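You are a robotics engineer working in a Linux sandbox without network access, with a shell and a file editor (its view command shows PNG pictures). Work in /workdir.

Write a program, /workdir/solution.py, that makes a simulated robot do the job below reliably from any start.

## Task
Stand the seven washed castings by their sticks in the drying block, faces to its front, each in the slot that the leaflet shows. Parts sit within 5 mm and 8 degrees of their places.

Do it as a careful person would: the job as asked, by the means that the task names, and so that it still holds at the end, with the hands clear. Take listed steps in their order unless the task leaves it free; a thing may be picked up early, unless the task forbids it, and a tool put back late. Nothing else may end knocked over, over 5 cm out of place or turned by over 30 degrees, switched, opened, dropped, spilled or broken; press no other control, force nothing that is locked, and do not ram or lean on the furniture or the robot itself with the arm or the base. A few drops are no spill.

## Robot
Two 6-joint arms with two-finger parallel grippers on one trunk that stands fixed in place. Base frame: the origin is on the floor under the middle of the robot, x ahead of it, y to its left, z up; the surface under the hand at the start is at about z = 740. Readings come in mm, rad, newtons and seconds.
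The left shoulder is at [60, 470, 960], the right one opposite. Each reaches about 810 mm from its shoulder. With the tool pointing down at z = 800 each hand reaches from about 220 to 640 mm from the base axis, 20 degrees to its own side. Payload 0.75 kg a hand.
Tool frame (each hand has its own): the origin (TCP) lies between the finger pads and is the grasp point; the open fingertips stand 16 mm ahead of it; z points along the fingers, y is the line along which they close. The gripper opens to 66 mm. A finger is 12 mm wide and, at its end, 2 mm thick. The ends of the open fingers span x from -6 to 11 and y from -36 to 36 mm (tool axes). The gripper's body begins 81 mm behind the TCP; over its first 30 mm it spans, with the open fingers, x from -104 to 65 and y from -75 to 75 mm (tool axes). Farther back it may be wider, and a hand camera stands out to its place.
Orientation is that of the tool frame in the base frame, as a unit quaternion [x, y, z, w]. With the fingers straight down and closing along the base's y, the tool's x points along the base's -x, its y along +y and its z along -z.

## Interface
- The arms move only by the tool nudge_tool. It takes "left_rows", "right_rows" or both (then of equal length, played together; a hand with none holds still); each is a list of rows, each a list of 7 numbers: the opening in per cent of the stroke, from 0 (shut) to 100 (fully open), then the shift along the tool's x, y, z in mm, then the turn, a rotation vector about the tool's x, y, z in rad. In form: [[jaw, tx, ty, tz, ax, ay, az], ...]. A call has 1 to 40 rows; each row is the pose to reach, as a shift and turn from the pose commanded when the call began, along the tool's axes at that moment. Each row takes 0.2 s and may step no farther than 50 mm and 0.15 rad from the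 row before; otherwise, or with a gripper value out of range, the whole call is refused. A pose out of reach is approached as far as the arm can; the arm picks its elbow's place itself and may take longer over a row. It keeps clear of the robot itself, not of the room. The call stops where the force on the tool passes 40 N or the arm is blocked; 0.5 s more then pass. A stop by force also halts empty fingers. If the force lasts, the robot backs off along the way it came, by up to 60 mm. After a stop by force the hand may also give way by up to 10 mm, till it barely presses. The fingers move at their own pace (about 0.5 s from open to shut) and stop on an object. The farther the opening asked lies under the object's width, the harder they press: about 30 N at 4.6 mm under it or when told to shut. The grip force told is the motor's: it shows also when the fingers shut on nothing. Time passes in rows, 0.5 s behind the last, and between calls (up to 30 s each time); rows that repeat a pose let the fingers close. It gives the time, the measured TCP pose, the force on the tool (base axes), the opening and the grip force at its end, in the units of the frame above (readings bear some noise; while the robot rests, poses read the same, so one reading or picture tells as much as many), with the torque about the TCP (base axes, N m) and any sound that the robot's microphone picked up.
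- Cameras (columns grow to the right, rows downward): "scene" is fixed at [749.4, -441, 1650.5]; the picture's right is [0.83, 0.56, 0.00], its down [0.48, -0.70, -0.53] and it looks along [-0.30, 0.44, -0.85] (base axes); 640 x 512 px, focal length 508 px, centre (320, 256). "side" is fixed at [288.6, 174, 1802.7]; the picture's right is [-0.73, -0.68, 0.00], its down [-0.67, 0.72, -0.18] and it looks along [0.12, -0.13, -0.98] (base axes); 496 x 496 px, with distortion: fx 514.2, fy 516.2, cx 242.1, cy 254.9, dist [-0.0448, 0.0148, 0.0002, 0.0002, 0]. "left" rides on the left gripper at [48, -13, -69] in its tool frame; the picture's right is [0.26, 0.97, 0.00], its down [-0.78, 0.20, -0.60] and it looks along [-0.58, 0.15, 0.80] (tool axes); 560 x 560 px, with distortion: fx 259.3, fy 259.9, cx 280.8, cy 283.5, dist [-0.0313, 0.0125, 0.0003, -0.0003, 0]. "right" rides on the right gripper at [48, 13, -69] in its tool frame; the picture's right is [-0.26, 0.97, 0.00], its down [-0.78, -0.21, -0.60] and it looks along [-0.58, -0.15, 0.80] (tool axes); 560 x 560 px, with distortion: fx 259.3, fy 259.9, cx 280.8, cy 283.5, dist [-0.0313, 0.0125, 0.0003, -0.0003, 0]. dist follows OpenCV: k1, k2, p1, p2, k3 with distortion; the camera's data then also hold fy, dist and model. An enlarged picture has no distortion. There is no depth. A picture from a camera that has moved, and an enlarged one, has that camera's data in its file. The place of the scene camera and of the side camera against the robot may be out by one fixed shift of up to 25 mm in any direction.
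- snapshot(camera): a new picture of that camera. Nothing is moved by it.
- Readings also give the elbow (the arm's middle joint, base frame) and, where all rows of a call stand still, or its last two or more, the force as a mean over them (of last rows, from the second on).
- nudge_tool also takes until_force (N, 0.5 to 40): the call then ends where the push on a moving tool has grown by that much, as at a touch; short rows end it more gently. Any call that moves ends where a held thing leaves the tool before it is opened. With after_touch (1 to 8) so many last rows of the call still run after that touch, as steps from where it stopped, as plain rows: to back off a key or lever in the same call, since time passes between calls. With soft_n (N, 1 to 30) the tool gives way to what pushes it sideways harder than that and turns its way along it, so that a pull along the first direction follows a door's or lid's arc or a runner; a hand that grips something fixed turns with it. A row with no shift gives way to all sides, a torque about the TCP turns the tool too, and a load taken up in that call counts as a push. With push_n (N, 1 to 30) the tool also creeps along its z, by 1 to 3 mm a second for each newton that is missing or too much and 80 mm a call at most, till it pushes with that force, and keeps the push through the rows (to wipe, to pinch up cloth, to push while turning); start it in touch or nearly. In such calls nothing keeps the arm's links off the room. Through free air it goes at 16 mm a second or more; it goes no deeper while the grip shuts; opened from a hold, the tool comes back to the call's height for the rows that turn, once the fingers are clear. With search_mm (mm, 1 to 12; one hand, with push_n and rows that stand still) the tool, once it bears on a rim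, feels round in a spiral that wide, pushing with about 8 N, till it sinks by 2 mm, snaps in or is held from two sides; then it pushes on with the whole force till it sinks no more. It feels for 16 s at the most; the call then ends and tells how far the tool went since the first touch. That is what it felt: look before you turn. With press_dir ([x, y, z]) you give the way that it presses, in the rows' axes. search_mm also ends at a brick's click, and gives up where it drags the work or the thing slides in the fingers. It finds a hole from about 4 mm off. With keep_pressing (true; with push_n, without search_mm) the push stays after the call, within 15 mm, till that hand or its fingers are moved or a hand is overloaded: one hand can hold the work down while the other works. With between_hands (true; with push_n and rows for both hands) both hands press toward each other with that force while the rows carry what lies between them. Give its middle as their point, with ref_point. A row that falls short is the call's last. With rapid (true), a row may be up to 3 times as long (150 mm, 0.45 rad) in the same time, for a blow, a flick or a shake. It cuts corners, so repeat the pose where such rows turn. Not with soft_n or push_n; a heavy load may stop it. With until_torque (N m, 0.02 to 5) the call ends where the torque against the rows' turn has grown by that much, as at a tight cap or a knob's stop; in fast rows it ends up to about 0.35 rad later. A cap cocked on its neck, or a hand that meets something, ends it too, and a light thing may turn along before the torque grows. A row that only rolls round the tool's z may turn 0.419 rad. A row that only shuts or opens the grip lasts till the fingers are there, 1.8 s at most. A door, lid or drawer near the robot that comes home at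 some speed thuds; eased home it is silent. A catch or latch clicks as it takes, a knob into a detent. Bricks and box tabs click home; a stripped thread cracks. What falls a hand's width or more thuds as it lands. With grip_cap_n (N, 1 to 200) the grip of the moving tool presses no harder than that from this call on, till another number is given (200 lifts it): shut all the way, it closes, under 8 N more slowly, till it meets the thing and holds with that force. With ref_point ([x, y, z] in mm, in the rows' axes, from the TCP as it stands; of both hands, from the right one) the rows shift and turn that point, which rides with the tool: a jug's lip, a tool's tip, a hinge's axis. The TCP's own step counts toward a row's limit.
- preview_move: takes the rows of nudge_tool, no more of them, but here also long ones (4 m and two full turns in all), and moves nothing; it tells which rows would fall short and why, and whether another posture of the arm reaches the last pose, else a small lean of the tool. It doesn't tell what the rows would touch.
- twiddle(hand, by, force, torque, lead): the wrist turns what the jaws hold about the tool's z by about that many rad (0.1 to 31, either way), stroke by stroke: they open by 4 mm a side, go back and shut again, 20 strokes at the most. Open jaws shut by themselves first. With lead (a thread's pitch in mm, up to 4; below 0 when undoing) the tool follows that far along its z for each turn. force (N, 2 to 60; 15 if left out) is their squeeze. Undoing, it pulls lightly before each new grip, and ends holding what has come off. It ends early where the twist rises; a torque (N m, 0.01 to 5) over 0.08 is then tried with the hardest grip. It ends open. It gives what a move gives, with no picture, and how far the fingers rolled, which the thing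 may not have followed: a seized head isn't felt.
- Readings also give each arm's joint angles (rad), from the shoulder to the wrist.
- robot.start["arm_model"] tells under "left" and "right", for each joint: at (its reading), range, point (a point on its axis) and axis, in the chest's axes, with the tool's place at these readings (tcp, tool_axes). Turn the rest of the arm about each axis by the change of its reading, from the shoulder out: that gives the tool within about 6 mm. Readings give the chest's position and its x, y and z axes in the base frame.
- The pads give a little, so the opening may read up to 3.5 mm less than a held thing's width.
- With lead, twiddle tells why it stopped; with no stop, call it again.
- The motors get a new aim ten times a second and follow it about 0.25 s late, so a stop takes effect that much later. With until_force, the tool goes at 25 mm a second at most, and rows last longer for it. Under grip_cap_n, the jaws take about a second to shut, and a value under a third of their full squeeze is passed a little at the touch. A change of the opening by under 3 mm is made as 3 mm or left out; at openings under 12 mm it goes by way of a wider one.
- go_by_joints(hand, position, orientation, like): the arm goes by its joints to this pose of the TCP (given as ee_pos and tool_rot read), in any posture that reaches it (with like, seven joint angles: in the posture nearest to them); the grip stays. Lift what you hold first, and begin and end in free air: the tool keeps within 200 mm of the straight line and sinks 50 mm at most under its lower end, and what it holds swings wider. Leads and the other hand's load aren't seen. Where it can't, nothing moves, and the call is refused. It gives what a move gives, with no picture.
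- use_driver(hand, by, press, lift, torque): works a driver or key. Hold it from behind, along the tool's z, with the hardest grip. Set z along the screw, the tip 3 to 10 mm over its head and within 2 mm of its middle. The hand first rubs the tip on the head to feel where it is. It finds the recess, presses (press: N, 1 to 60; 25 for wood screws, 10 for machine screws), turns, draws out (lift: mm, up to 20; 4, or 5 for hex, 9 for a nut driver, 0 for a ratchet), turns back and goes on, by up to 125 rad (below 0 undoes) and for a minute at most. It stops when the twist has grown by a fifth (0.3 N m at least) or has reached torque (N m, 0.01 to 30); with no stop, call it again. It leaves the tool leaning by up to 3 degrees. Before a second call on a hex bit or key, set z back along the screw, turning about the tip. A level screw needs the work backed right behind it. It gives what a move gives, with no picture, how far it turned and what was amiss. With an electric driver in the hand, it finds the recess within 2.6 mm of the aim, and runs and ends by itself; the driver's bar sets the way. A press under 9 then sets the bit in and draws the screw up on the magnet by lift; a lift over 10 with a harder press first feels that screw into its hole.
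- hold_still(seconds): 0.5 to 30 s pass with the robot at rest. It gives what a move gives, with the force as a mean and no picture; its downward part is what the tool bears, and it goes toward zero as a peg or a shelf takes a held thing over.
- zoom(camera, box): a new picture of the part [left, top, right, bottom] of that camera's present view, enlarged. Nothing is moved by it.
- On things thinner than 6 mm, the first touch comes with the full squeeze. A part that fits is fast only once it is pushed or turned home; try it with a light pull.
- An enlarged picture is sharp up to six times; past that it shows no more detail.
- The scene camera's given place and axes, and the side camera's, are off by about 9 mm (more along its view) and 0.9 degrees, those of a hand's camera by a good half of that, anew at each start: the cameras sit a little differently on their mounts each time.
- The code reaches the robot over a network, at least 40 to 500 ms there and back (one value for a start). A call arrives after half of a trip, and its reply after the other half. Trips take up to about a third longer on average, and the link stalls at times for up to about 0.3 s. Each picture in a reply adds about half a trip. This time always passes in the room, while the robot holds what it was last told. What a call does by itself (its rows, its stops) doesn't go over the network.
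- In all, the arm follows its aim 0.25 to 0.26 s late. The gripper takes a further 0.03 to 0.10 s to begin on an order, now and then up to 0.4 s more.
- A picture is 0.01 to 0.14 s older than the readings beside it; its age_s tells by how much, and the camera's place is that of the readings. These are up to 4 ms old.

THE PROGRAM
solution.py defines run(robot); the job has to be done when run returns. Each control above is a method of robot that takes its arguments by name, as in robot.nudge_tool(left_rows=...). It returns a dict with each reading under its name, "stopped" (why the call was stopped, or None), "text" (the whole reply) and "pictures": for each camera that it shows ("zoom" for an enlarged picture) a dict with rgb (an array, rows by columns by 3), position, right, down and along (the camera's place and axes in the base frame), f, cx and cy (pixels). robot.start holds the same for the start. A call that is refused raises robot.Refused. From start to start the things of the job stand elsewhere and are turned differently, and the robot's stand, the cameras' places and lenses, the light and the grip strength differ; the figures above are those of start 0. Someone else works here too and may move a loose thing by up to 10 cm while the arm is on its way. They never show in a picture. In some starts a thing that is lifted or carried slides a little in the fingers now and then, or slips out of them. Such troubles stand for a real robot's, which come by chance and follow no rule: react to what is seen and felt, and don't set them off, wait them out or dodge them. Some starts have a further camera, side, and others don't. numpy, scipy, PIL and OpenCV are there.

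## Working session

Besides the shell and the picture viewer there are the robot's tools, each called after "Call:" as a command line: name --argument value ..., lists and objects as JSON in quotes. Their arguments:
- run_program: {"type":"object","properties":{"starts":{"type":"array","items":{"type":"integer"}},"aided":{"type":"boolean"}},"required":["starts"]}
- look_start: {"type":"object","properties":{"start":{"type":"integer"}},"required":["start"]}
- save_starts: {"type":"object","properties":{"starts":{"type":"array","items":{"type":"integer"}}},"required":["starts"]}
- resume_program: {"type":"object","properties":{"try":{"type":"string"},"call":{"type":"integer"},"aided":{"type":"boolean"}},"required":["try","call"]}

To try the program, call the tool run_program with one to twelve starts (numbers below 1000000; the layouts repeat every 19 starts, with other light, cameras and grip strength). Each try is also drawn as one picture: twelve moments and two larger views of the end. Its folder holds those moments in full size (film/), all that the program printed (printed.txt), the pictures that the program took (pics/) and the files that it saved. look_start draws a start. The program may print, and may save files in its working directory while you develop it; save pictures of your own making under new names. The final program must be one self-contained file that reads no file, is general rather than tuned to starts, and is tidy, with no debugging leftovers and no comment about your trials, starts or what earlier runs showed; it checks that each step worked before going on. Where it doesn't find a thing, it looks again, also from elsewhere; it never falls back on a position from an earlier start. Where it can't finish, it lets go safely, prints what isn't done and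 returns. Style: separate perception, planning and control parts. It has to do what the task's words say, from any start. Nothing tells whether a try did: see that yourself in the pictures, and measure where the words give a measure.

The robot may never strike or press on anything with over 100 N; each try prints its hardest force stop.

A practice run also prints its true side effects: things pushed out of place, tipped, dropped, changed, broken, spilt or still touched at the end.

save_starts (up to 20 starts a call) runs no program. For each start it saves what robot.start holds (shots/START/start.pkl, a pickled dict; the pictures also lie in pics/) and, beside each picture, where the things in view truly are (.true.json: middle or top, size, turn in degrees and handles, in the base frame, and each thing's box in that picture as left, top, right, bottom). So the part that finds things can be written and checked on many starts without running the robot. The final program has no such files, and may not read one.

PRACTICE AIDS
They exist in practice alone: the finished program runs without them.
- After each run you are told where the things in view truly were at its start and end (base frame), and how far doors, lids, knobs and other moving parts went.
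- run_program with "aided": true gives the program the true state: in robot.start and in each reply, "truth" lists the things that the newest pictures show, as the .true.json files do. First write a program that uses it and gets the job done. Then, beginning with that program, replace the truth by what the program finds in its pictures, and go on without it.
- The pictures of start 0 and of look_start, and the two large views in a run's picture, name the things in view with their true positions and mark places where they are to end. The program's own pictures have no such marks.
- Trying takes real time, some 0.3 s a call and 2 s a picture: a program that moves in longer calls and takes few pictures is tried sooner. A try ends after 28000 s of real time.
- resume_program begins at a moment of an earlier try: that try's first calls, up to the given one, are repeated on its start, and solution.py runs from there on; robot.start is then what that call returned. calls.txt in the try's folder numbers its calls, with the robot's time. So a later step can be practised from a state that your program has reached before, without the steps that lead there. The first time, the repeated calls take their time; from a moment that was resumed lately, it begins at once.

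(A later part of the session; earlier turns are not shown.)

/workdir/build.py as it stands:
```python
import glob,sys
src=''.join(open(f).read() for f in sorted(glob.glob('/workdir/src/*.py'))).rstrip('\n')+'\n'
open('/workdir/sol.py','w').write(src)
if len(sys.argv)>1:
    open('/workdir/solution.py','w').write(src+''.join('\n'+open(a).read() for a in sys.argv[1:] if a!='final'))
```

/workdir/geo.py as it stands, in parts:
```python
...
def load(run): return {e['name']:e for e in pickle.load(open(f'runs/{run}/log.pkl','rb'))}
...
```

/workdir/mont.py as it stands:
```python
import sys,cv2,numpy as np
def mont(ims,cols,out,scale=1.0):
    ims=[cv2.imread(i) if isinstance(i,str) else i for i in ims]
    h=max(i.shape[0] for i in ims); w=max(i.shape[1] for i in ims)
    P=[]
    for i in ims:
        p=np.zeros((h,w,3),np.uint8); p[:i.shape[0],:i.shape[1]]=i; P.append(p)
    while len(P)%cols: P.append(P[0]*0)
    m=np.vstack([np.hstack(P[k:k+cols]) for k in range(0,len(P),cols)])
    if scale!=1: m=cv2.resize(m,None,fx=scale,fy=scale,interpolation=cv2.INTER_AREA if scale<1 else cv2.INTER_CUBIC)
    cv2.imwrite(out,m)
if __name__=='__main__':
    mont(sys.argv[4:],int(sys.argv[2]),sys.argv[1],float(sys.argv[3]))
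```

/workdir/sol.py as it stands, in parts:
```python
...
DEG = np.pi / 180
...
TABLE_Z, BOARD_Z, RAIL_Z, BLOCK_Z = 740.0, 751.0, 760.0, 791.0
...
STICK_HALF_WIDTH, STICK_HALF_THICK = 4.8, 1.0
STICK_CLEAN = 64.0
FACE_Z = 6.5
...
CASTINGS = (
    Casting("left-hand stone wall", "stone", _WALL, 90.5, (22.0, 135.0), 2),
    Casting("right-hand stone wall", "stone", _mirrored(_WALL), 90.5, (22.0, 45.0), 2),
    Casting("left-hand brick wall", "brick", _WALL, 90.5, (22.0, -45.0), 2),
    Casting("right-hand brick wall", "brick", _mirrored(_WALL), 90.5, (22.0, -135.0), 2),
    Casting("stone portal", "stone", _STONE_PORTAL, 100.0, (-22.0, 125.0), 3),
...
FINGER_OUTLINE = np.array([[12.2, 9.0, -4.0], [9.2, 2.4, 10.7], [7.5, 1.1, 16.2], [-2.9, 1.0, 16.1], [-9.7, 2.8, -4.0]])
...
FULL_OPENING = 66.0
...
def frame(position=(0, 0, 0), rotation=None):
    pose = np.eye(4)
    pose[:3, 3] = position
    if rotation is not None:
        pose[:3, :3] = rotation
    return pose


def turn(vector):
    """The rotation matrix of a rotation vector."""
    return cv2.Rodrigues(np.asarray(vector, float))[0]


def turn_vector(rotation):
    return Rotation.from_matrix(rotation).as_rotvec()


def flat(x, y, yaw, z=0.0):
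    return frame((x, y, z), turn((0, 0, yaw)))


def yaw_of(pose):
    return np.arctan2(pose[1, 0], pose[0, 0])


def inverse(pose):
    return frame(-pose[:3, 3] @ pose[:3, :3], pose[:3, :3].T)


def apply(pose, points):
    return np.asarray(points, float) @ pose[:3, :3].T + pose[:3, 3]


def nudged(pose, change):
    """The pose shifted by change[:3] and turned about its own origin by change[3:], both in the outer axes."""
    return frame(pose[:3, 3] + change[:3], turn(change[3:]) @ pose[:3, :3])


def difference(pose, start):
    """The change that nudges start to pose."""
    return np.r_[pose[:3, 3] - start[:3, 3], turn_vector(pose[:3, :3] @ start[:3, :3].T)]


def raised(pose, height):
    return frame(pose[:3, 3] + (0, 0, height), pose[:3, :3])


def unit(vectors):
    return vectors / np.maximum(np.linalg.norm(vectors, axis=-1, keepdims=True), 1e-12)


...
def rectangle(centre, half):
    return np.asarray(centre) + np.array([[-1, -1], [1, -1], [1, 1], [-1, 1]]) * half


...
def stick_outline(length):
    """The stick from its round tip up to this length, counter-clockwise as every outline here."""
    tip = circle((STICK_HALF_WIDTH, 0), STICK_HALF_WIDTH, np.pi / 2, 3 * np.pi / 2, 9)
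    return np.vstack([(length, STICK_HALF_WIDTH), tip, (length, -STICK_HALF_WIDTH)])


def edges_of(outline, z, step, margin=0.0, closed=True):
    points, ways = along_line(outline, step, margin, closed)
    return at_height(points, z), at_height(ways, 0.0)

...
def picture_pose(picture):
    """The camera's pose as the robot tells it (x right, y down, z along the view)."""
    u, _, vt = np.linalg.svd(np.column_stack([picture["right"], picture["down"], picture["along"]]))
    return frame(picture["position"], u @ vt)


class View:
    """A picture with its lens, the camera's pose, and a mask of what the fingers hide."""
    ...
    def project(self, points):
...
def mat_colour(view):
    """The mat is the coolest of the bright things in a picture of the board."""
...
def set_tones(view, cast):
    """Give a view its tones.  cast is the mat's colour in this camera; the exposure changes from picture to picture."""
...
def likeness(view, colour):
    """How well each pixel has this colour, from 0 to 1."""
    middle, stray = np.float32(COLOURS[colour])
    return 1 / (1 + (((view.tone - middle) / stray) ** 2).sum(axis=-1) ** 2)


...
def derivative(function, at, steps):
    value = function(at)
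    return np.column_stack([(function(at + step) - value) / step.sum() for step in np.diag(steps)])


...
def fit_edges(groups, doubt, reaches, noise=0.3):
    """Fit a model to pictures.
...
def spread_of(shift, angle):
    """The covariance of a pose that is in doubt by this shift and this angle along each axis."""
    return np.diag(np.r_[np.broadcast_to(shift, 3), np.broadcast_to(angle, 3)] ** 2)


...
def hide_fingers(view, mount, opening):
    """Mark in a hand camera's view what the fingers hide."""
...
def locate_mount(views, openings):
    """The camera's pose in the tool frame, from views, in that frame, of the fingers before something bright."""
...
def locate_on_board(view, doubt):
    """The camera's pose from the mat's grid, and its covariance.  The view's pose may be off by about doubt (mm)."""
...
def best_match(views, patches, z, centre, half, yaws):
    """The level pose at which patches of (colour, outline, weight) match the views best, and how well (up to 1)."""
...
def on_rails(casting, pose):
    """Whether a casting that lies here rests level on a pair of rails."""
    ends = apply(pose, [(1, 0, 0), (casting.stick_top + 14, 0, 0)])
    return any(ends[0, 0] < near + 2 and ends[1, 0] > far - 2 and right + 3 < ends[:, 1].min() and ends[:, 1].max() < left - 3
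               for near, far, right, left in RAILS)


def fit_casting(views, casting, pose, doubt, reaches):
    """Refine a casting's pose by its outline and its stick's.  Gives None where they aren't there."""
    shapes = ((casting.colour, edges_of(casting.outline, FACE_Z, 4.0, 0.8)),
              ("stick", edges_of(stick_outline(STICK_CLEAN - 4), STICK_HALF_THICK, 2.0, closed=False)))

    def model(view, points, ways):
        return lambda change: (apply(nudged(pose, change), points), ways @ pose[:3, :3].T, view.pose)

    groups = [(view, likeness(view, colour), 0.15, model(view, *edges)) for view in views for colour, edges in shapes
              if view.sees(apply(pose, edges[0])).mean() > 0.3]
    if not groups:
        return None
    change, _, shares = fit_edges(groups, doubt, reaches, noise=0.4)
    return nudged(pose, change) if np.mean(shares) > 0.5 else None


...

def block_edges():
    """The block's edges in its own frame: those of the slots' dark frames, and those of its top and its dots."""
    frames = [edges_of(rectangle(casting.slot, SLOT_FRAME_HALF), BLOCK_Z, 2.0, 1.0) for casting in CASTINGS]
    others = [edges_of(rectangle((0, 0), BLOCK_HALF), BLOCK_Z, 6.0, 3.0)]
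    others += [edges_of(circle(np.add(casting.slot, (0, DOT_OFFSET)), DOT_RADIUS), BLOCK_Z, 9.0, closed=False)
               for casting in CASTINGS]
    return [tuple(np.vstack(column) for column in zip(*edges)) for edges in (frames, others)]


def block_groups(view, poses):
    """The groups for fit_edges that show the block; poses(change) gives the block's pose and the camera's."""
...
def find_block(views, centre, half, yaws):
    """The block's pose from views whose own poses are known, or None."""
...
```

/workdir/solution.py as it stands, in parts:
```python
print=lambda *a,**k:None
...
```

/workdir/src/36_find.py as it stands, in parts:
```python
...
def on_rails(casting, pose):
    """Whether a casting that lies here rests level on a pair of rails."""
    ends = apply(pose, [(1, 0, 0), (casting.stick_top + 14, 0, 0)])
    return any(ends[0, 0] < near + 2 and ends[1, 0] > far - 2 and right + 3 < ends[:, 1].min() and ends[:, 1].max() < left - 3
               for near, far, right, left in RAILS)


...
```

```bash
cd /workdir && python - <<'E'
s=open('src/36_find.py').read()
a=s.index("def fit_casting("); b=s.index("def block_edges")
s=s[:a]+'''def silhouette(outline, bottom, top, step, margin, eye, closed=True):
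    """Edge points of a plate's outline as seen from eye: on its top, or at its bottom where its side shows."""
    points, ways = edges_of(outline, top, step, margin, closed)
    points[np.cross(ways, eye - points)[:, 2] < 0, 2] = bottom
    return points, ways


def fit_casting(view, casting, pose):
    """Refine the pose of a lying casting by its outline and its stick's.  Gives None where they aren't there."""
    eye = apply(inverse(pose), view.pose[:3, 3])
    shapes = ((casting.colour, silhouette(casting.outline, STICK_HALF_THICK, FACE_Z, 3.0, 0.8, eye)),
              ("stick", silhouette(stick_outline(STICK_CLEAN - 4), 0.0, STICK_HALF_THICK, 1.5, 0.0, eye, closed=False)))

    def model(points, ways):
        return lambda change: (apply(nudged(pose, change), points), ways @ pose[:3, :3].T, view.pose)

    groups = [(view, likeness(view, colour), 0.15, model(*edges)) for colour, edges in shapes]
    if on_rails(casting, pose):
        doubt = spread_of((4, 4, 0.05), np.array([0.05, 0.05, 4]) * DEG)
    else:
        doubt = spread_of((6, 6, 8), np.array([5, 5, 4]) * DEG)
    change, _, shares = fit_edges(groups, doubt, (6.0, 3.0, 1.5, 1.0), noise=0.4)
    trace("fit casting", np.round(shares, 2))
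    return nudged(pose, change) if shares[1] > 0.4 else None


def match_casting(views, casting, centre, half, yaws):
    """The rough pose of a casting that lies face up with its stick's tip within half of centre, or None."""
    patches = [(casting.colour, casting.outline, 0.55), ("stick", stick_outline(STICK_CLEAN), 0.35),
               ("wash", rectangle((casting.stick_top - 9, 0), np.array([8, STICK_HALF_WIDTH])), 0.1)]
    score, pose = best_match(views, patches, RAIL_Z + 4, centre, half, yaws)
    trace("match", casting.name, score)
    return raised(pose, RAIL_Z + STICK_HALF_THICK) if score > 0.4 else None


'''+s[b:]
open('src/36_find.py','w').write(s)
E
cat > src/40_chain.py <<'E'


# ======================================================================================================
# Planning
# ======================================================================================================

class Chain:
    """An arm's six joints, in the robot's base frame.  With all of them at zero the arm points straight up."""
    USED = [0, 1, 3, 4, 5, 6]

    def __init__(self, model, chest):
        self.limits = np.array(model["range"], float)[self.USED]
        self.points = np.array(model["point"], float)[self.USED] + chest
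        self.axes = unit(np.array(model["axis"], float)[self.USED])
        u, _, vt = np.linalg.svd(np.transpose(model["tool_axes"]))
        self.tool = frame(np.add(model["tcp"], chest), u @ vt)
        self.tool, self.points, self.axes = self.forward(-np.array(model["at"])[self.USED])
        self.upper, self.fore = self.points[2] - self.points[1], self.points[4] - self.points[2]
        self.hand = np.linalg.norm(self.tool[:3, 3] - self.points[4])

    def forward(self, joints):
        """The tool's pose, and a point and the direction of each joint's axis."""
        pose, points, axes = np.eye(4), [], []
        for point, axis, angle in zip(self.points, self.axes, joints):
            points.append(apply(pose, point))
            axes.append(pose[:3, :3] @ axis)
            rotation = turn(axis * angle)
            pose = pose @ frame(point - rotation @ point, rotation)
        return pose @ self.tool, np.array(points), np.array(axes)

    def pose(self, joints):
        return self.forward(joints)[0]

    def jacobian(self, joints):
        pose, points, axes = self.forward(joints)
        return pose, np.vstack([np.cross(axes, pose[:3, 3] - points).T, axes.T])

    def polish(self, target, joints):
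        for _ in range(8):
            pose, jacobian = self.jacobian(joints)
            step = np.linalg.lstsq(jacobian, difference(target, pose), rcond=1e-6)[0]
            joints = joints + step * min(1.0, 0.3 / max(np.abs(step).max(), 1e-9))
            if np.abs(step).max() < 1e-4:
                break
        return joints

    def spare_reach(self, target):
        """How much farther from the shoulder the wrist could be."""
        wrist = target[:3, 3] - self.hand * target[:3, 2] - self.points[1]
        return np.linalg.norm(self.upper) + np.linalg.norm(self.fore) - np.linalg.norm(wrist)

    def solve(self, target):
        """The joints, with the elbow up and the wrist bent forward, that put the tool at target; or None."""
        wrist = target[:3, 3] - self.hand * target[:3, 2] - self.points[1]
        upper, fore, span = (np.linalg.norm(v) for v in (self.upper, self.fore, wrist))
        if not 150 < span < upper + fore - 2:
            return None
        heading, pitch = np.arctan2(wrist[1], wrist[0]), np.arctan2(np.hypot(*wrist[:2]), wrist[2])
        shoulder = pitch - np.arccos((upper ** 2 + span ** 2 - fore ** 2) / (2 * upper * span)) - np.arctan2(*self.upper[::2])
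        forearm = pitch + np.arccos((fore ** 2 + span ** 2 - upper ** 2) / (2 * fore * span))
        rest = (turn((0, 0, heading)) @ turn((0, forearm, 0))).T @ target[:3, :3]
        joints = np.array([heading, shoulder, forearm - shoulder, np.arctan2(rest[1, 2], rest[0, 2]),
                           np.arccos(np.clip(rest[2, 2], -1, 1)), np.arctan2(rest[2, 1], -rest[2, 0])])
        joints = self.polish(target, joints * self.axes[:, 1:].sum(axis=1).round())
        within = (joints > self.limits[:, 0] + 0.03) & (joints < self.limits[:, 1] - 0.03)
        return joints if within.all() and joints[4] > 0.15 else None
E
cat > src/60_arm.py <<'E'


# ======================================================================================================
# Control
# ======================================================================================================

PLAY = np.array([7.0, 32.0, 17.0, 10.0, 11.0, 8.0]) / 1000
PICTURE_SIZE = 560


class Trouble(Exception):
    """A step that didn't work."""


class Arm:
    """One arm with its hand and camera.

    Its readings are some degrees off, so it keeps an estimate of the base's place in the world and of each joint's
    offset, which every look at the mat or the block improves.  Its joints stick, so each is led by its play.
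    """

    def __init__(self, robot, side):
        self.robot, self.side = robot, side
        self.sign = 1 if side == "left" else -1
        self.chain = Chain(robot.start["arm_model"][side], robot.start["chest position"])
        self.joints = np.array(robot.start[f"{side}_joint angles"])[Chain.USED]
        self.read(robot.start)
        self.aim, self.lead = self.joints, np.zeros(6)
        self.jaws = self.opening
        self.lens = View(robot.start["pictures"][side], np.eye(4))
        self.told_mount = inverse(self.chain.pose(self.joints)) @ picture_pose(robot.start["pictures"][side])
        self.mount = self.told_mount
        self.cast = None
        self.state = np.r_[-420.0, np.zeros(9)]
        self.doubt = np.diag(np.r_[60, 60, 3, np.array([3, 1.5, 2, 2, 3, 2, 2]) * DEG] ** 2)

    # ---- where the arm is ----

    def read(self, reply):
        told = frame(reply[f"{self.side}_ee_pos"], Rotation.from_quat(reply[f"{self.side}_tool_rot"]).as_matrix())
        self.joints = self.chain.polish(told, np.array(reply[f"{self.side}_joint angles"])[Chain.USED])
        self.opening = reply[f"{self.side}_opening"]

    def base(self, state=None):
        x, y, z, yaw = (self.state if state is None else state)[:4]
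        return flat(x, y, yaw, z)

    def pose_at(self, joints, state=None):
        state = self.state if state is None else state
        return self.base(state) @ self.chain.pose(joints + state[4:])

    def pose(self):
        return self.pose_at(self.joints)

    def solve(self, pose):
        """The joint readings at which the tool is at this pose, or None."""
        joints = self.chain.solve(inverse(self.base()) @ pose)
        return None if joints is None else joints - self.state[4:]

    def spare_reach(self, pose):
        return self.chain.spare_reach(inverse(self.base()) @ pose)

    def camera_slopes(self, state):
        camera = self.pose_at(self.joints, state) @ self.mount
        return camera, derivative(lambda s: difference(self.pose_at(self.joints, s) @ self.mount, camera), state,
                                  np.r_[np.full(3, 0.1), np.full(7, 1e-4)])

    def camera_doubt(self):
        slopes = self.camera_slopes(self.state)[1]
        return slopes @ self.doubt @ slopes.T

    def learn(self, seen, noise):
        """Take in a measured pose of the camera, unless it is beyond belief."""
        state = self.state
        for _ in range(3):
            camera, slopes = self.camera_slopes(state)
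            surprise = difference(seen, camera) + slopes @ (state - self.state)
            firmness = np.linalg.inv(slopes @ self.doubt @ slopes.T + noise)
            gain = self.doubt @ slopes.T @ firmness
            state = self.state + gain @ surprise
        trace("learn", self.side, (surprise * [1, 1, 1, 57.3, 57.3, 57.3]).round(2), round(surprise @ firmness @ surprise), (np.sqrt(np.diag(noise)) * [1, 1, 1, 57.3, 57.3, 57.3]).round(2))
        trace("fix", self.side, self.joints, seen, noise, self.lead.copy(), self.mount)
        if surprise @ firmness @ surprise > 400:
            return False
        self.state, self.doubt = state, self.doubt - gain @ slopes @ self.doubt
        return True

    # ---- looking ----

    def box_around(self, points, margin=12):
        """The square part of the camera's picture that shows these points of the world."""
        pixels = np.clip(self.lens.at(self.pose() @ self.mount).project(points), 0, PICTURE_SIZE)
        size = np.clip(np.ptp(pixels, axis=0).max() + 2 * margin, 94, PICTURE_SIZE)
        corner = np.clip((pixels.min(axis=0) + pixels.max(axis=0) - size) / 2, 0, PICTURE_SIZE - size)
        return [int(value) for value in (*corner, *(corner + size))]

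    def picture(self, box=None):
        if box is None:
            picture = self.robot.snapshot(camera=self.side)["pictures"][self.side]
        else:
            picture = self.robot.zoom(camera=self.side, box=box)["pictures"]["zoom"]
        self.joints = self.chain.polish(picture_pose(picture) @ inverse(self.told_mount), self.joints)
        trace("picture", self, picture)
        return picture

    def look(self, box=None):
        view = View(self.picture(box), self.pose() @ self.mount)
        hide_fingers(view, self.mount, self.opening)
        set_tones(view, mat_colour(view) if self.cast is None else self.cast)
        return view

    def placed(self, view):
        """A view taken where the arm stands, at the camera's pose as it is now estimated."""
        return view.at(self.pose() @ self.mount)

    def fix_on_mat(self, view):
        """Learn where the arm is from a view of the mat."""
        found = locate_on_board(view, 4 + 1.5 * np.sqrt(np.diag(self.camera_doubt())[:2].max()))
        return found is not None and self.learn(found[0], found[1] + spread_of(0.1, 0.03 * DEG))

    # ---- moving ----

    def play(self, aims, **options):
        """Command these joint aims, one a row.  Gives why the robot stopped, if it did."""
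        for first in range(0, len(aims), 40):
            start = inverse(self.chain.pose(self.aim))
            steps = [start @ self.chain.pose(aim) for aim in aims[first:first + 40]]
            rows = [[float(value) for value in (100 * self.jaws / FULL_OPENING, *step[:3, 3], *turn_vector(step[:3, :3]))]
                    for step in steps]
            reply = self.robot.nudge_tool(**{f"{self.side}_rows": rows}, **options)
            self.aim = aims[first:first + 40][-1]
            self.read(reply)
            trace("play", self, reply)
            if reply["stopped"]:
                self.aim = self.joints
                return reply["stopped"]
        return None

    def follow(self, path, pace):
        """Go along a path of joint readings, at most pace mm a row, each joint led by its play."""
        before, aim_before = self.joints, self.aim
        path = paced(self.chain, [before, *path], pace)
        lead, aims = self.lead, []
        for index, (previous, joints) in enumerate(zip([before, *path], path)):
            ahead = path[min(index + 2, len(path) - 1)] - previous
            wanted = np.sign(ahead) * PLAY / 2
            lead = lead + (wanted - lead) * np.clip(np.abs(path[-1] - before) / 0.0015 - 0.3, 0, 1)
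            aims.append(aim_before + joints - before + lead - self.lead)
        stopped = self.play(aims)
        moved = self.joints - before
        slack = np.clip(self.lead + self.aim - aim_before - moved, -PLAY / 2, PLAY / 2)
        self.lead = np.where(np.abs(moved) > 0.004, lead, slack)
        self.doubt = self.doubt + np.diag(np.r_[np.zeros(4), (0.7 * DEG) ** 2 * np.abs(moved) + (0.03 * DEG) ** 2])
        trace("follow", self.side, before, path[-1], self.joints, self.aim - aim_before, self.lead)
        if stopped:
            raise Trouble(f"the {self.side} arm was stopped ({stopped})")

    def travel(self, *poses, pace=30.0):
        """Go through these poses by the joints."""
        path = [self.solve(pose) for pose in poses]
        if any(joints is None for joints in path):
            raise Trouble(f"the {self.side} arm can't reach that far")
        self.follow(path, pace)

    def slide(self, pose, pace=8.0):
        """Go straight to a pose."""
        start = self.pose()
        change = difference(pose, start)
        count = int(np.linalg.norm(change[:3]) / 15) + 1
        self.travel(*(nudged(start, change * (k + 1) / count) for k in range(count)), pace=pace)

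    def set_jaws(self, opening, rows=1):
        self.jaws = opening
        self.play([self.aim] * rows)

    def jump(self, pose):
        """Go by the joints to a pose of the base frame, in free air.  This also makes the robot's aim known."""
        joints = self.chain.solve(pose)
        before = self.joints
        self.read(self.robot.go_by_joints(hand=self.side, position=pose[:3, 3].tolist(),
                                          orientation=Rotation.from_matrix(pose[:3, :3]).as_quat().tolist(),
                                          like=np.insert(joints, 2, 0.0).tolist()))
        self.aim, self.lead = joints, np.clip(joints - before, -PLAY / 2, PLAY / 2)
E
cat >> src/40_chain.py <<'E'


def paced(chain, path, pace):
    """A path of joints cut into rows of at most pace mm and a matching turn, with a soft start and end."""
    path = np.array(path)
    poses = [chain.pose(joints) for joints in path]
    lengths = [max(np.linalg.norm(b[:3, 3] - a[:3, 3]), 330 * np.linalg.norm(difference(b, a)[3:]), 330 * np.abs(q - p).max(), 1e-6)
               for a, b, p, q in zip(poses, poses[1:], path, path[1:])]
    marks = np.r_[0, np.cumsum(lengths)]
    count = int(np.ceil(marks[-1] / pace)) + (2 if marks[-1] > pace else 0)
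    speeds = np.minimum(np.minimum(np.arange(count), np.arange(count)[::-1]) + 1, 3)
    stops = marks[-1] * np.cumsum(speeds) / speeds.sum()
    return list(np.column_stack([np.interp(stops, marks, column) for column in path.T]))


def pointing(position, lean=0.0, yaw=0.0):
    """A tool pose with the fingers down and closing along y; with a lean they point back, towards the robot."""
    return frame(position, turn((0, 0, yaw)) @ turn((0, lean, 0)) @ np.diag([-1.0, 1.0, -1.0]))


def grip_pose(along, lean, clearance=2.5):
    """The tool's pose, in a casting's frame, that pinches its stick's edges that far from the tip."""
    tool = pointing((0, 0, 0), lean)
    height = BOARD_Z + clearance - RAIL_Z - STICK_HALF_THICK - apply(tool, FINGER_OUTLINE[2:4])[:, 2].min()
    depth = (height + 2 * tool[2, 0]) / np.cos(lean)
    return frame((along - apply(tool, (2, 0, depth))[0], 0, height), tool[:3, :3])


def standing(block, casting, height):
    """A casting's pose with the face to the block's front and the stick's tip that high over its slot's mouth."""
    return block @ frame((*casting.slot, BLOCK_Z + height), turn((0, -np.pi / 2, 0)))
E
cat > dev.py <<'E'


# ---- development hooks ----
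import pickle as _pickle, time as _time
np.set_printoptions(suppress=True, linewidth=220, precision=2)
_LOG, _TXT, _N = [], open("log.txt", "w"), [0]


def trace(*w):
    if w[0] == "picture":
        arm, p = w[1], w[2]; _N[0] += 1
        cv2.imwrite(f"p{_N[0]:03d}.png", p["rgb"][..., ::-1])
        _LOG.append(("picture", _N[0], arm.side, {k: v for k, v in p.items() if k != "rgb"}, arm.pose(), arm.mount, arm.opening, arm.cast, arm.joints, arm.camera_doubt()))
        print(f"  [p{_N[0]:03d} {arm.side} f={p['f']:.0f} tcp {arm.pose()[:3, 3].round(1)}]", file=_TXT)
    elif w[0] == "play":
        arm, r = w[1], w[2]; h = arm.side
        print(f"  t={r['t']} {h} tcp {arm.pose()[:3, 3].round(1)} open {arm.opening} grip {r[h + '_finger_force']} F {r[h + '_contact_force']} {r['stopped'] or ''} {r.get('sound') or r.get('sounds') or ''}", file=_TXT)
        _LOG.append(("play", h, {k: v for k, v in r.items() if k != "pictures"}))
    elif w[0] in ("fix", "follow", "keep"):
        _LOG.append(w)
    else:
        print(*w, file=_TXT)
    _TXT.flush()


_run = run


def run(robot):
    try:
        _run(robot)
    finally:
        _pickle.dump(_LOG, open("log.pkl", "wb"))
E
cat > exp1.py <<'E'
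MAT_BOX=[130,0,430,300]
def prepare(robot):
    arms=[Arm(robot,s) for s in ("left","right")]
    for a in arms: a.jump(pointing((360,a.sign*380,970),-20*DEG))
    views=[]
    for a in arms:
        V=[];O=[]
        for o in (44,66):
            a.set_jaws(o,2); V.append(View(a.picture([120,110,440,430]),a.told_mount)); O.append(a.opening)
        a.mount=locate_mount(V,O); trace("mount",a.mount[:3,3])
        a.follow([a.chain.solve(pointing((370,a.sign*240,950),5*DEG))],30)
        v=a.look(MAT_BOX); a.cast=mat_colour(v); trace("fix?",a.fix_on_mat(v),a.state[:4])
        for y in (380,230,80):
            while a.solve(pointing((-50,a.sign*y,940),5*DEG)) is None: y+=20
            a.travel(pointing((-50,a.sign*y,940),5*DEG)); a.fix_on_mat(a.look(MAT_BOX)); views.append(a.look())
        a.travel(pointing((-70,a.sign*380,960),0))
    lying={c.name:match_casting(views,c,(0,0),np.array([200,520]),np.arange(-20,21,5)*DEG) for c in CASTINGS}
    block=find_block(views,(0,0),np.array([200,300]),np.arange(-20,21,2)*DEG); trace("block",block[:2,3])
    return arms,lying,block
def tip_box(a,part,n=45): return a.box_around(apply(part,[(-3,0,0),(n,0,0)]))
def pick(a,c,pose,lean,along):
    g=grip_pose(along,lean); a.jaws=24
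    a.travel(raised(pose@g,110)); a.slide(raised(pose@g,45),15)
    for h in (14,None):
        v=a.look([110,20,450,360]); a.fix_on_mat(v); v=a.placed(v)
        p=fit_casting(v,c,pose); trace("casting",None if p is None else (p[:3,3],yaw_of(p)/DEG)); pose=pose if p is None else p
        if h: a.slide(raised(pose@g,h)); trace("err",difference(a.pose(),raised(pose@g,h))[:3])
    a.slide(pose@g,4); trace("err",difference(a.pose(),pose@g)[:3])
    v=a.look([110,20,450,360]); a.fix_on_mat(v); trace("err",difference(a.pose(),pose@g)[:3]); a.look(tip_box(a,pose))
    a.set_jaws(0,3); held=inverse(a.pose())@pose
    v=a.look([110,20,450,360]); a.fix_on_mat(v); held=inverse(a.pose())@pose; box=tip_box(a,pose); a.look(box)
    trace("keep","held",c.name,held,pose)
    a.slide(raised(a.pose(),20),5); a.look(box); a.look(); a.slide(raised(a.pose(),110),20); a.look(box)
    return held,box
def run(robot):
    arms,lying,block=prepare(robot)
    for a,c,along in ((arms[1],CASTINGS[1],50),(arms[0],CASTINGS[4],45)):
        held,box=pick(a,c,lying[c.name],25*DEG,along)
        at=lambda h: standing(block,c,h)@inverse(held)
        a.travel(nudged(at(120),np.r_[-60,a.sign*80,0,0,0,0]),at(60))
        for h in (60,30,12,5):
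            a.slide(at(h)); trace("err",difference(a.pose(),at(h))[:3])
            a.look(); v=a.look([110,20,450,360])
            ch,sp,sh=fit_edges(block_groups(v,lambda ch:(block,nudged(v.pose,ch))),4*a.camera_doubt()+spread_of(1,.3*DEG),(8,5,2.5,1.2,.8) if h==60 else (3,1.5,.8))
            trace("shares",sh); a.learn(nudged(v.pose,ch),4*sp); a.look(box)
        a.slide(at(3)); a.look(box); trace("err",difference(a.pose(),at(3))[:3])
        for h in (-3,-9,-15,-21,-27,-33):
            a.slide(at(h),3); trace("err",difference(a.pose(),at(h))[:3]); a.look(box)
            if a.pose()[2,3]>at(h)[2,3]+4: break
        a.set_jaws(24,2); a.look(); a.slide(a.pose()@frame((0,0,-40))); a.look(); a.slide(nudged(a.pose(),np.r_[-50,a.sign*50,60,0,0,0]),20); a.look()
        a.travel(pointing((-70,a.sign*380,960),0))
E
python build.py exp1.py dev.py && python - <<'E'
from sol import *
import pickle
s=pickle.load(open('shots/0/start.pkl','rb'))
np.set_printoptions(suppress=True,precision=2)
for h in ('left','right'):
    c=Chain(s['arm_model'][h],s['chest position'])
    for T in (pointing((400,200,800),.4),pointing((480,30,850),-65*DEG),pointing((400,-200,800),.4)):
        q=c.solve(T); print(h,q,None if q is None else difference(c.pose(q),T))
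print(grip_pose(45,25*DEG))
E
```

```text
left [0.57 0.73 1.41 0.22 1.35 0.49] [ 0.  0.  0.  0. -0.  0.]
left [ 1.07  0.84  1.39 -1.48  0.93  2.08] [-0.  0. -0.  0.  0. -0.]
left None None
right None None
right [ 1.12  1.01  1.02 -1.33  1.    1.86] [-0. -0. -0. -0.  0.  0.]
right [0.57 0.73 1.41 0.22 1.35 0.49] [ 0. -0.  0. -0. -0. -0.]
[[-0.91  0.   -0.42 51.09]
 [ 0.    1.    0.    0.  ]
 [ 0.42  0.   -0.91  8.32]
 [ 0.    0.    0.    1.  ]]
```

Call:
run_program --starts '[11]'

```text
start 11: the program crashed; ended at 117 s after 93 calls; force stops 0; side effects: none; picture: runs/008_start11/film.png
truly, at the start (base frame, mm): drying block middle [443.0, -5.0, 771.0], turned -90.0 degrees; washed stone portal middle [379.0, 390.0, 764.0], turned -90.0 degrees; washed brick portal middle [376.0, 260.0, 764.0], turned -90.0 degrees; washed bridge face middle [376.0, -282.0, 764.0], turned -90.0 degrees; washed left-hand stone wall middle [327.0, -87.0, 764.0], turned -90.0 degrees; washed right-hand stone wall middle [383.0, -413.0, 764.0], turned -90.0 degrees; washed left-hand brick wall middle [327.0, 123.0, 764.0], turned -90.0 degrees; washed right-hand brick wall middle [327.0, 12.0, 764.0], turned -90.0 degrees; long work board middle [375.0, -5.0, 750.0], turned -90.0 degrees; drying leaflet middle [687.0, 24.0, 873.0], turned -81.0 degrees; red lead middle [571.0, 624.0, 742.0]; yellow lead middle [619.0, 607.0, 742.0]
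truly, at the end (base frame, mm): drying block middle [443.0, -5.0, 771.0], turned -90.0 degrees; washed stone portal middle [345.0, 391.0, 765.0], turned -89.0 degrees; washed brick portal middle [376.0, 260.0, 764.0], turned -90.0 degrees; washed bridge face middle [376.0, -282.0, 764.0], turned -90.0 degrees; washed left-hand stone wall middle [327.0, -87.0, 764.0], turned -90.0 degrees; washed right-hand stone wall middle [398.0, 32.0, 795.0], turned -54.0 degrees; washed left-hand brick wall middle [327.0, 123.0, 764.0], turned -90.0 degrees; washed right-hand brick wall middle [327.0, 12.0, 764.0], turned -90.0 degrees; long work board middle [375.0, -5.0, 750.0], turned -90.0 degrees
Traceback (most recent call last):
  File "solution.py", line 1045, in run
    _run(robot)
    ~~~~^^^^^^^
  File "solution.py", line 1000, in run
    held,box=pick(a,c,lying[c.name],25*DEG,along)
             ~~~~^^^^^^^^^^^^^^^^^^^^^^^^^^^^^^^^
  File "solution.py", line 995, in pick
    a.slide(raised(a.pose(),20),5); a.look(box); a.look(); a.slide(raised(a.pose(),110),20); a.look(box)
                                                           ~~~~~~~^^^^^^^^^^^^^^^^^^^^^^^^^
  File "solution.py", line 948, in slide
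    self.travel(*(nudged(start, change * (k + 1) / count) for k in range(count)), pace=pace)
    ~~~~~~~~~~~^^^^^^^^^^^^^^^^^^^^^^^^^^^^^^^^^^^^^^^^^^^^^^^^^^^^^^^^^^^^^^^^^^^^^^^^^^^^^
  File "solution.py", line 941, in travel
    self.follow(path, pace)
    ~~~~~~~~~~~^^^^^^^^^^^^
  File "solution.py", line 934, in follow
    raise Trouble(f"the {self.side} arm was stopped ({stopped})")
<run_path>.Trouble: the left arm was stopped (stopped in row 6 (left hand): the held thing left the tool; the commanded pose is now the measured one)
```

```bash
cd /workdir/runs/008_start11 && cut -c1-170 log.txt | sed -n '1,400p' | grep -v "^match" | sed -n '28,175p'
```

```text
  t=27.8 right tcp [ -51.9 -236.6  945.8] open 66.0 grip 0.1 F [-4.3, -3.0, -1.0]  
  [p012 right f=475 tcp [ -51.8 -236.4  945.6]]
learn right [45.67  3.57  2.81  3.89  1.88 -2.01] 3 [2.08 1.34 0.39 0.26 0.42 0.06]
fix? True [-373.5    -4.53   -0.32   -0.  ]
  t=31.0 right tcp [ -47.8 -381.   942.3] open 66.0 grip 0.1 F [4.4, 1.8, 0.1]  
  [p013 right f=475 tcp [ -48.1 -381.6  942.1]]
learn right [-1.25  0.51 -0.57  0.19  0.28 -0.02] 0 [1.5  1.81 0.67 0.36 0.32 0.08]
  [p014 right f=259 tcp [ -50.1 -380.8  941.2]]
  t=33.7 right tcp [ -51.7 -229.2  938.7] open 66.0 grip 0.1 F [-3.3, -3.2, -1.7]  
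  [p015 right f=475 tcp [ -51.5 -229.3  938.5]]
learn right [-0.26  0.22 -0.01 -0.05 -0.26  0.01] 0 [1.79 1.29 0.61 0.25 0.38 0.07]
  [p016 right f=259 tcp [ -50.9 -229.2  938.8]]
  t=36.5 right tcp [-51.2 -78.7 939.5] open 66.0 grip 0.0 F [-4.0, -5.9, -1.0]  
  [p017 right f=475 tcp [-51.1 -78.7 939.3]]
learn right [ 0.   -0.76  0.89  0.   -0.18 -0.02] 1 [1.89 1.26 0.59 0.24 0.4  0.07]
  [p018 right f=259 tcp [-50.5 -79.3 940.3]]
  t=40.2 right tcp [ -69.3 -381.9  962.7] open 66.0 grip 0.1 F [3.3, 1.7, 1.2]  
block shares [0.85 0.99 0.88 0.95]
block [67.99  0.14]
  t=47.2 right tcp [   0.1 -405.1  876.3] open 24.5 grip 0.1 F [-5.6, -0.1, 0.0]  
  t=49.2 right tcp [   0.6 -402.5  814.3] open 24.5 grip 0.1 F [0.9, 0.3, 1.8]  
  [p019 right f=419 tcp [   0.6 -402.7  814.3]]
learn right [-1.26  0.22 -1.73  0.22  0.01  0.07] 1 [1.31 1.13 0.59 0.36 0.48 0.15]
fit casting [0.69 1.  ]
casting (array([ -57.51, -405.54,  757.23]), np.float64(2.221565557115056))
  t=57.0 right tcp [  -5.4 -409.9  790.1] open 24.5 grip 0.0 F [1.4, 0.0, 0.9]  
err [-0.86 -2.31 -1.37]
  [p020 right f=419 tcp [  -5.2 -410.3  789.6]]
learn right [ 0.49  0.98 -0.2   0.43 -0.16 -0.01] 1 [0.91 0.55 0.54 0.26 0.38 0.11]
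fit casting [0.06 0.99]
casting (array([ -58.36, -401.01,  749.7 ]), np.float64(-0.7811930337307721))
  t=64.6 right tcp [   1.4 -408.   769.2] open 22.5 grip 0.1 F [-5.8, -2.5, 21.9]  
err [ 4.08 -0.12 11.53]
  [p021 right f=419 tcp [   1.5 -408.4  768.5]]
learn right [-1.01  0.62  0.4   0.13  0.03  0.1 ] 1 [0.62 0.43 0.74 0.29 0.32 0.16]
err [ 3.07  0.26 11.15]
  [p022 right f=986 tcp [   0.5 -407.6  768.9]]
  t=66.6 right tcp [  -0.3 -406.4  767.5] open 4.8 grip 33.1 F [-5.9, -0.4, 16.4]  
  [p023 right f=419 tcp [   0.1 -406.8  766.4]]
learn right [-0.49  0.19  0.4  -0.1  -0.2  -0.01] 1 [0.67 0.48 0.77 0.32 0.36 0.16]
  [p024 right f=973 tcp [   0.1 -406.7  766.5]]
  t=69.0 right tcp [  -4.4 -407.   778.1] open 1.0 grip 32.7 F [4.4, -0.5, -3.7]  
  [p025 right f=973 tcp [  -4.  -407.4  777.1]]
  [p026 right f=259 tcp [  -4.1 -407.4  777.2]]
  t=71.5 right tcp [  -8.7 -407.4  886.6] open 1.0 grip 33.0 F [0.8, -0.9, -3.3]  
  [p027 right f=973 tcp [  -8.7 -407.6  885.8]]
  t=79.7 right tcp [ 74.8  54.4 911.8] open 1.0 grip 32.9 F [-3.0, -9.5, 0.0]  
  t=80.7 right tcp [ 77.6  52.7 909.4] open 1.0 grip 32.6 F [0.3, 2.1, 2.4]  
err [ 1.01  0.43 -0.72]
  [p028 right f=259 tcp [ 77.4  52.2 908. ]]
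  [p029 right f=419 tcp [ 77.4  52.  907.5]]
shares [np.float64(0.0), np.float64(0.013123359580052493)]
learn right [ 1.6  -0.22  1.93  0.11 -0.22 -0.09] 0 [26.99 21.92 21.41  5.97  2.8   4.9 ]
  [p030 right f=973 tcp [ 78.9  51.5 909.7]]
  t=83.1 right tcp [ 76.1  51.9 881.6] open 1.0 grip 33.0 F [0.1, -0.3, 0.8]  
err [-0.5  -0.33  1.55]
  [p031 right f=259 tcp [ 76.1  51.9 880.6]]
  [p032 right f=419 tcp [ 76.2  51.9 880.5]]
shares [np.float64(0.15873015873015872), np.float64(0.11811023622047244)]
learn right [14.12 -2.64 -4.45 -0.42  1.35  0.4 ] 13 [4.92 3.59 7.97 0.94 2.19 1.51]
  [p033 right f=973 tcp [ 83.7  50.6 878. ]]
  t=85.3 right tcp [ 76.3  53.  864.3] open 1.0 grip 32.7 F [0.9, 1.5, 0.6]  
err [-0.36  0.69  2.23]
  [p034 right f=259 tcp [ 76.1  52.9 863. ]]
  [p035 right f=419 tcp [ 76.   52.9 862.9]]
shares [np.float64(0.11904761904761905), np.float64(0.13123359580052493)]
learn right [-2.43 -0.47 -1.32 -0.6  -0.7   0.05] 3 [2.24 3.41 3.38 0.7  1.47 1.56]
  [p036 right f=973 tcp [ 73.9  52.7 863.1]]
  t=87.3 right tcp [ 78.4  52.8 856.4] open 1.0 grip 32.5 F [-4.3, -8.4, 1.3]  
err [1.74 0.51 1.3 ]
  [p037 right f=259 tcp [ 78.2  52.5 855.4]]
  [p038 right f=419 tcp [ 78.2  52.5 855.4]]
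shares [np.float64(0.17857142857142858), np.float64(0.07874015748031496)]
learn right [-3.71  1.05 -3.27 -0.04 -1.79 -0.63] 5 [3.83 3.27 3.35 0.69 1.25 1.56]
  [p039 right f=973 tcp [ 77.   52.5 854.7]]
  t=88.7 right tcp [ 76.9  51.2 849.2] open 1.0 grip 33.0 F [2.7, 7.3, -1.8]  
  [p040 right f=973 tcp [ 76.8  50.9 848.4]]
err [ 0.15 -1.38 -4.72]
  t=90.2 right tcp [ 76.6  53.7 853.5] open 1.0 grip 33.0 F [-3.4, -7.6, 1.4]  
err [-0.01  1.47  6.45]
  [p041 right f=973 tcp [ 76.5  53.2 852.5]]
  t=91.6 right tcp [ 76.5  54.3 853.9] open 24.0 grip 0.1 F [-3.2, -7.3, 1.4]  
  [p042 right f=259 tcp [ 76.5  53.7 852.9]]
  t=94.0 right tcp [ 38.4  51.4 859.7] open 24.0 grip 0.0 F [2.4, 7.7, -3.4]  
  [p043 right f=259 tcp [ 38.3  50.7 858.7]]
  t=96.6 right tcp [-11.7   2.7 923.8] open 24.0 grip 0.1 F [0.8, 5.4, -1.7]  
  [p044 right f=259 tcp [-11.9   2.2 923. ]]
  t=101.6 right tcp [ -70.  -380.4  966.8] open 24.0 grip 0.0 F [4.0, 1.8, -0.1]  
  t=104.1 left tcp [ -5.1 394.2 876.1] open 24.2 grip 0.0 F [-3.5, 0.1, -0.6]  
  t=106.1 left tcp [ -3.9 394.7 814.7] open 24.2 grip 0.1 F [1.1, -0.7, 1.9]  
  [p045 left f=419 tcp [ -3.7 394.8 814.4]]
learn left [-0.31 -1.19 -0.99 -0.17  0.36 -0.1 ] 0 [1.19 1.13 0.59 0.37 0.47 0.16]
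fit casting [0.24 0.63]
casting (array([-52.47, 394.86, 760.99]), np.float64(1.3477675731066177))
  t=108.3 left tcp [ -3.5 396.3 783.2] open 24.2 grip 0.0 F [-0.3, 0.0, 1.6]  
err [-2.14  0.21 -0.15]
  [p046 left f=419 tcp [ -3.2 396.4 783. ]]
learn left [ 0.52  0.11 -0.68 -0.17  0.23  0.02] 1 [0.85 0.98 0.47 0.4  0.42 0.17]
fit casting [0.03 0.63]
casting (array([-56.59, 395.13, 760.99]), np.float64(1.019462744900021))
  t=110.7 left tcp [ -5.6 396.4 769.2] open 24.2 grip 0.0 F [1.9, -0.2, 1.8]  
err [-0.07  0.35 -0.11]
  [p047 left f=419 tcp [ -5.1 396.5 769.1]]
learn left [ 0.23  0.12 -0.35 -0.13  0.26  0.03] 0 [0.87 0.93 0.44 0.43 0.48 0.19]
err [ 0.2   0.37 -0.42]
  [p048 left f=826 tcp [ -5.4 396.4 768.9]]
  t=112.7 left tcp [ -6.3 396.2 768.2] open 8.8 grip 32.9 F [-0.7, 0.9, 3.4]  
  [p049 left f=419 tcp [ -6.  396.1 768.3]]
learn left [ 0.45  0.32 -0.1  -0.1   0.19  0.03] 1 [0.91 0.94 0.46 0.44 0.51 0.18]
  [p050 left f=825 tcp [ -5.9 396.2 768.2]]
  t=115.2 left tcp [ -7.5 395.7 787.9] open 8.8 grip 33.0 F [3.1, -0.4, -3.5]  
  [p051 left f=825 tcp [ -7.3 395.8 788. ]]
  [p052 left f=259 tcp [ -7.2 396.4 787.9]]
  t=117.4 left tcp [ -6.5 395.8 877. ] open 0.0 grip 24.1 F [-0.3, -0.3, -2.5] stopped in row 6 (left hand): the held thing left the tool; the commanded pose is now the m
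```

```bash
cd /workdir/runs/008_start11 && python ../../mont.py ../../v/a.png 4 0.72 p045.png p046.png p047.png p049.png p048.png p050.png p051.png p052.png p023.png p025.png p031.png p038.png
```

```text
(no output)
```

View /workdir/v/a.png

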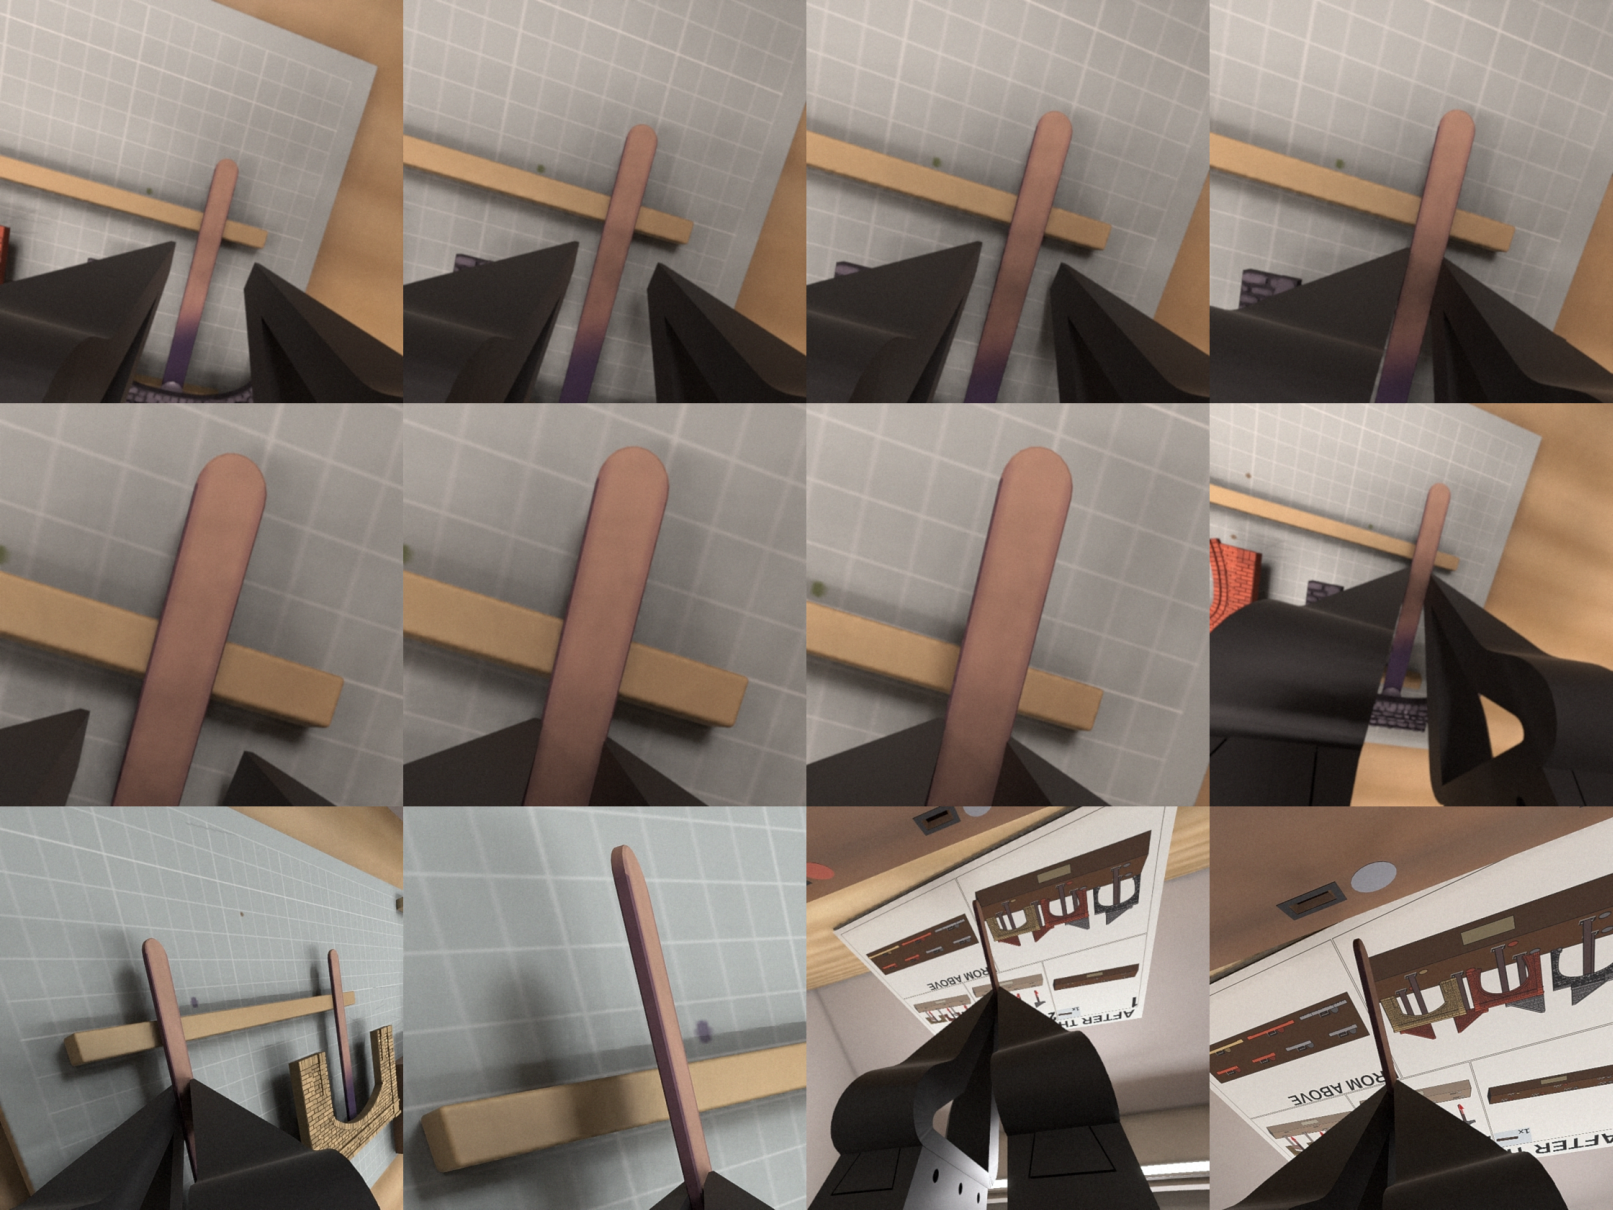

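```bash
cd /workdir
python - <<'E'
s=open('src/36_find.py').read()
s=s.replace("(casting.stick_top + 14, 0, 0)])","(casting.stick_top + 18, 0, 0)])").replace("ends[1, 0] > far - 2","ends[1, 0] > far - 6")
open('src/36_find.py','w').write(s)
s=open('exp1.py').read()
s=s[:s.index("def pick(")]+'''
def pick(a,c,pose,lean,along):
    g=grip_pose(along,lean); a.jaws=24
    a.travel(raised(pose@g,110)); a.slide(raised(pose@g,45),15)
    for h in (14,None):
        v=a.look([110,20,450,360]); a.fix_on_mat(v); v=a.placed(v)
        p=fit_casting(v,c,pose); trace("casting",None if p is None else (p[:3,3],yaw_of(p)/DEG)); pose=pose if p is None else p
        if h: a.slide(raised(pose@g,h)); trace("err",difference(a.pose(),raised(pose@g,h))[:3])
    a.slide(pose@g,4); trace("err",difference(a.pose(),pose@g)[:3])
    a.set_jaws(0,3); held=inverse(a.pose())@pose; box=tip_box(a,pose); a.look(box)
    a.slide(raised(a.pose(),20),5); a.look(box); a.slide(raised(a.pose(),110),20); a.look(box)
    return held,box,pose
def run(robot):
    arms,lying,block=prepare(robot)
    for a,c,along in ((arms[0],CASTINGS[4],45),(arms[1],CASTINGS[1],50),(arms[0],CASTINGS[5],45),(arms[1],CASTINGS[6],45)):
        try:
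            held,box,pose=pick(a,c,lying[c.name],25*DEG,along)
            up=a.pose()
            a.travel(frame((0,a.sign*300,900),turn((0,-np.pi/2,0)))@inverse(held)); a.look(box); a.travel(up); a.look(box)
            a.slide(raised(pose@inverse(held),15),15); a.slide(raised(pose@inverse(held),0.5),4); a.set_jaws(24,2); a.slide(raised(a.pose(),100),15)
            print("ok",end=" ")
        except Trouble as e:
            print(c.name,str(e)[20:90]); a.look(); a.jaws=24; a.slide(raised(a.pose(),50))
'''
open('exp1.py','w').write(s)
E
python build.py exp1.py dev.py
```

```text
(no output)
```

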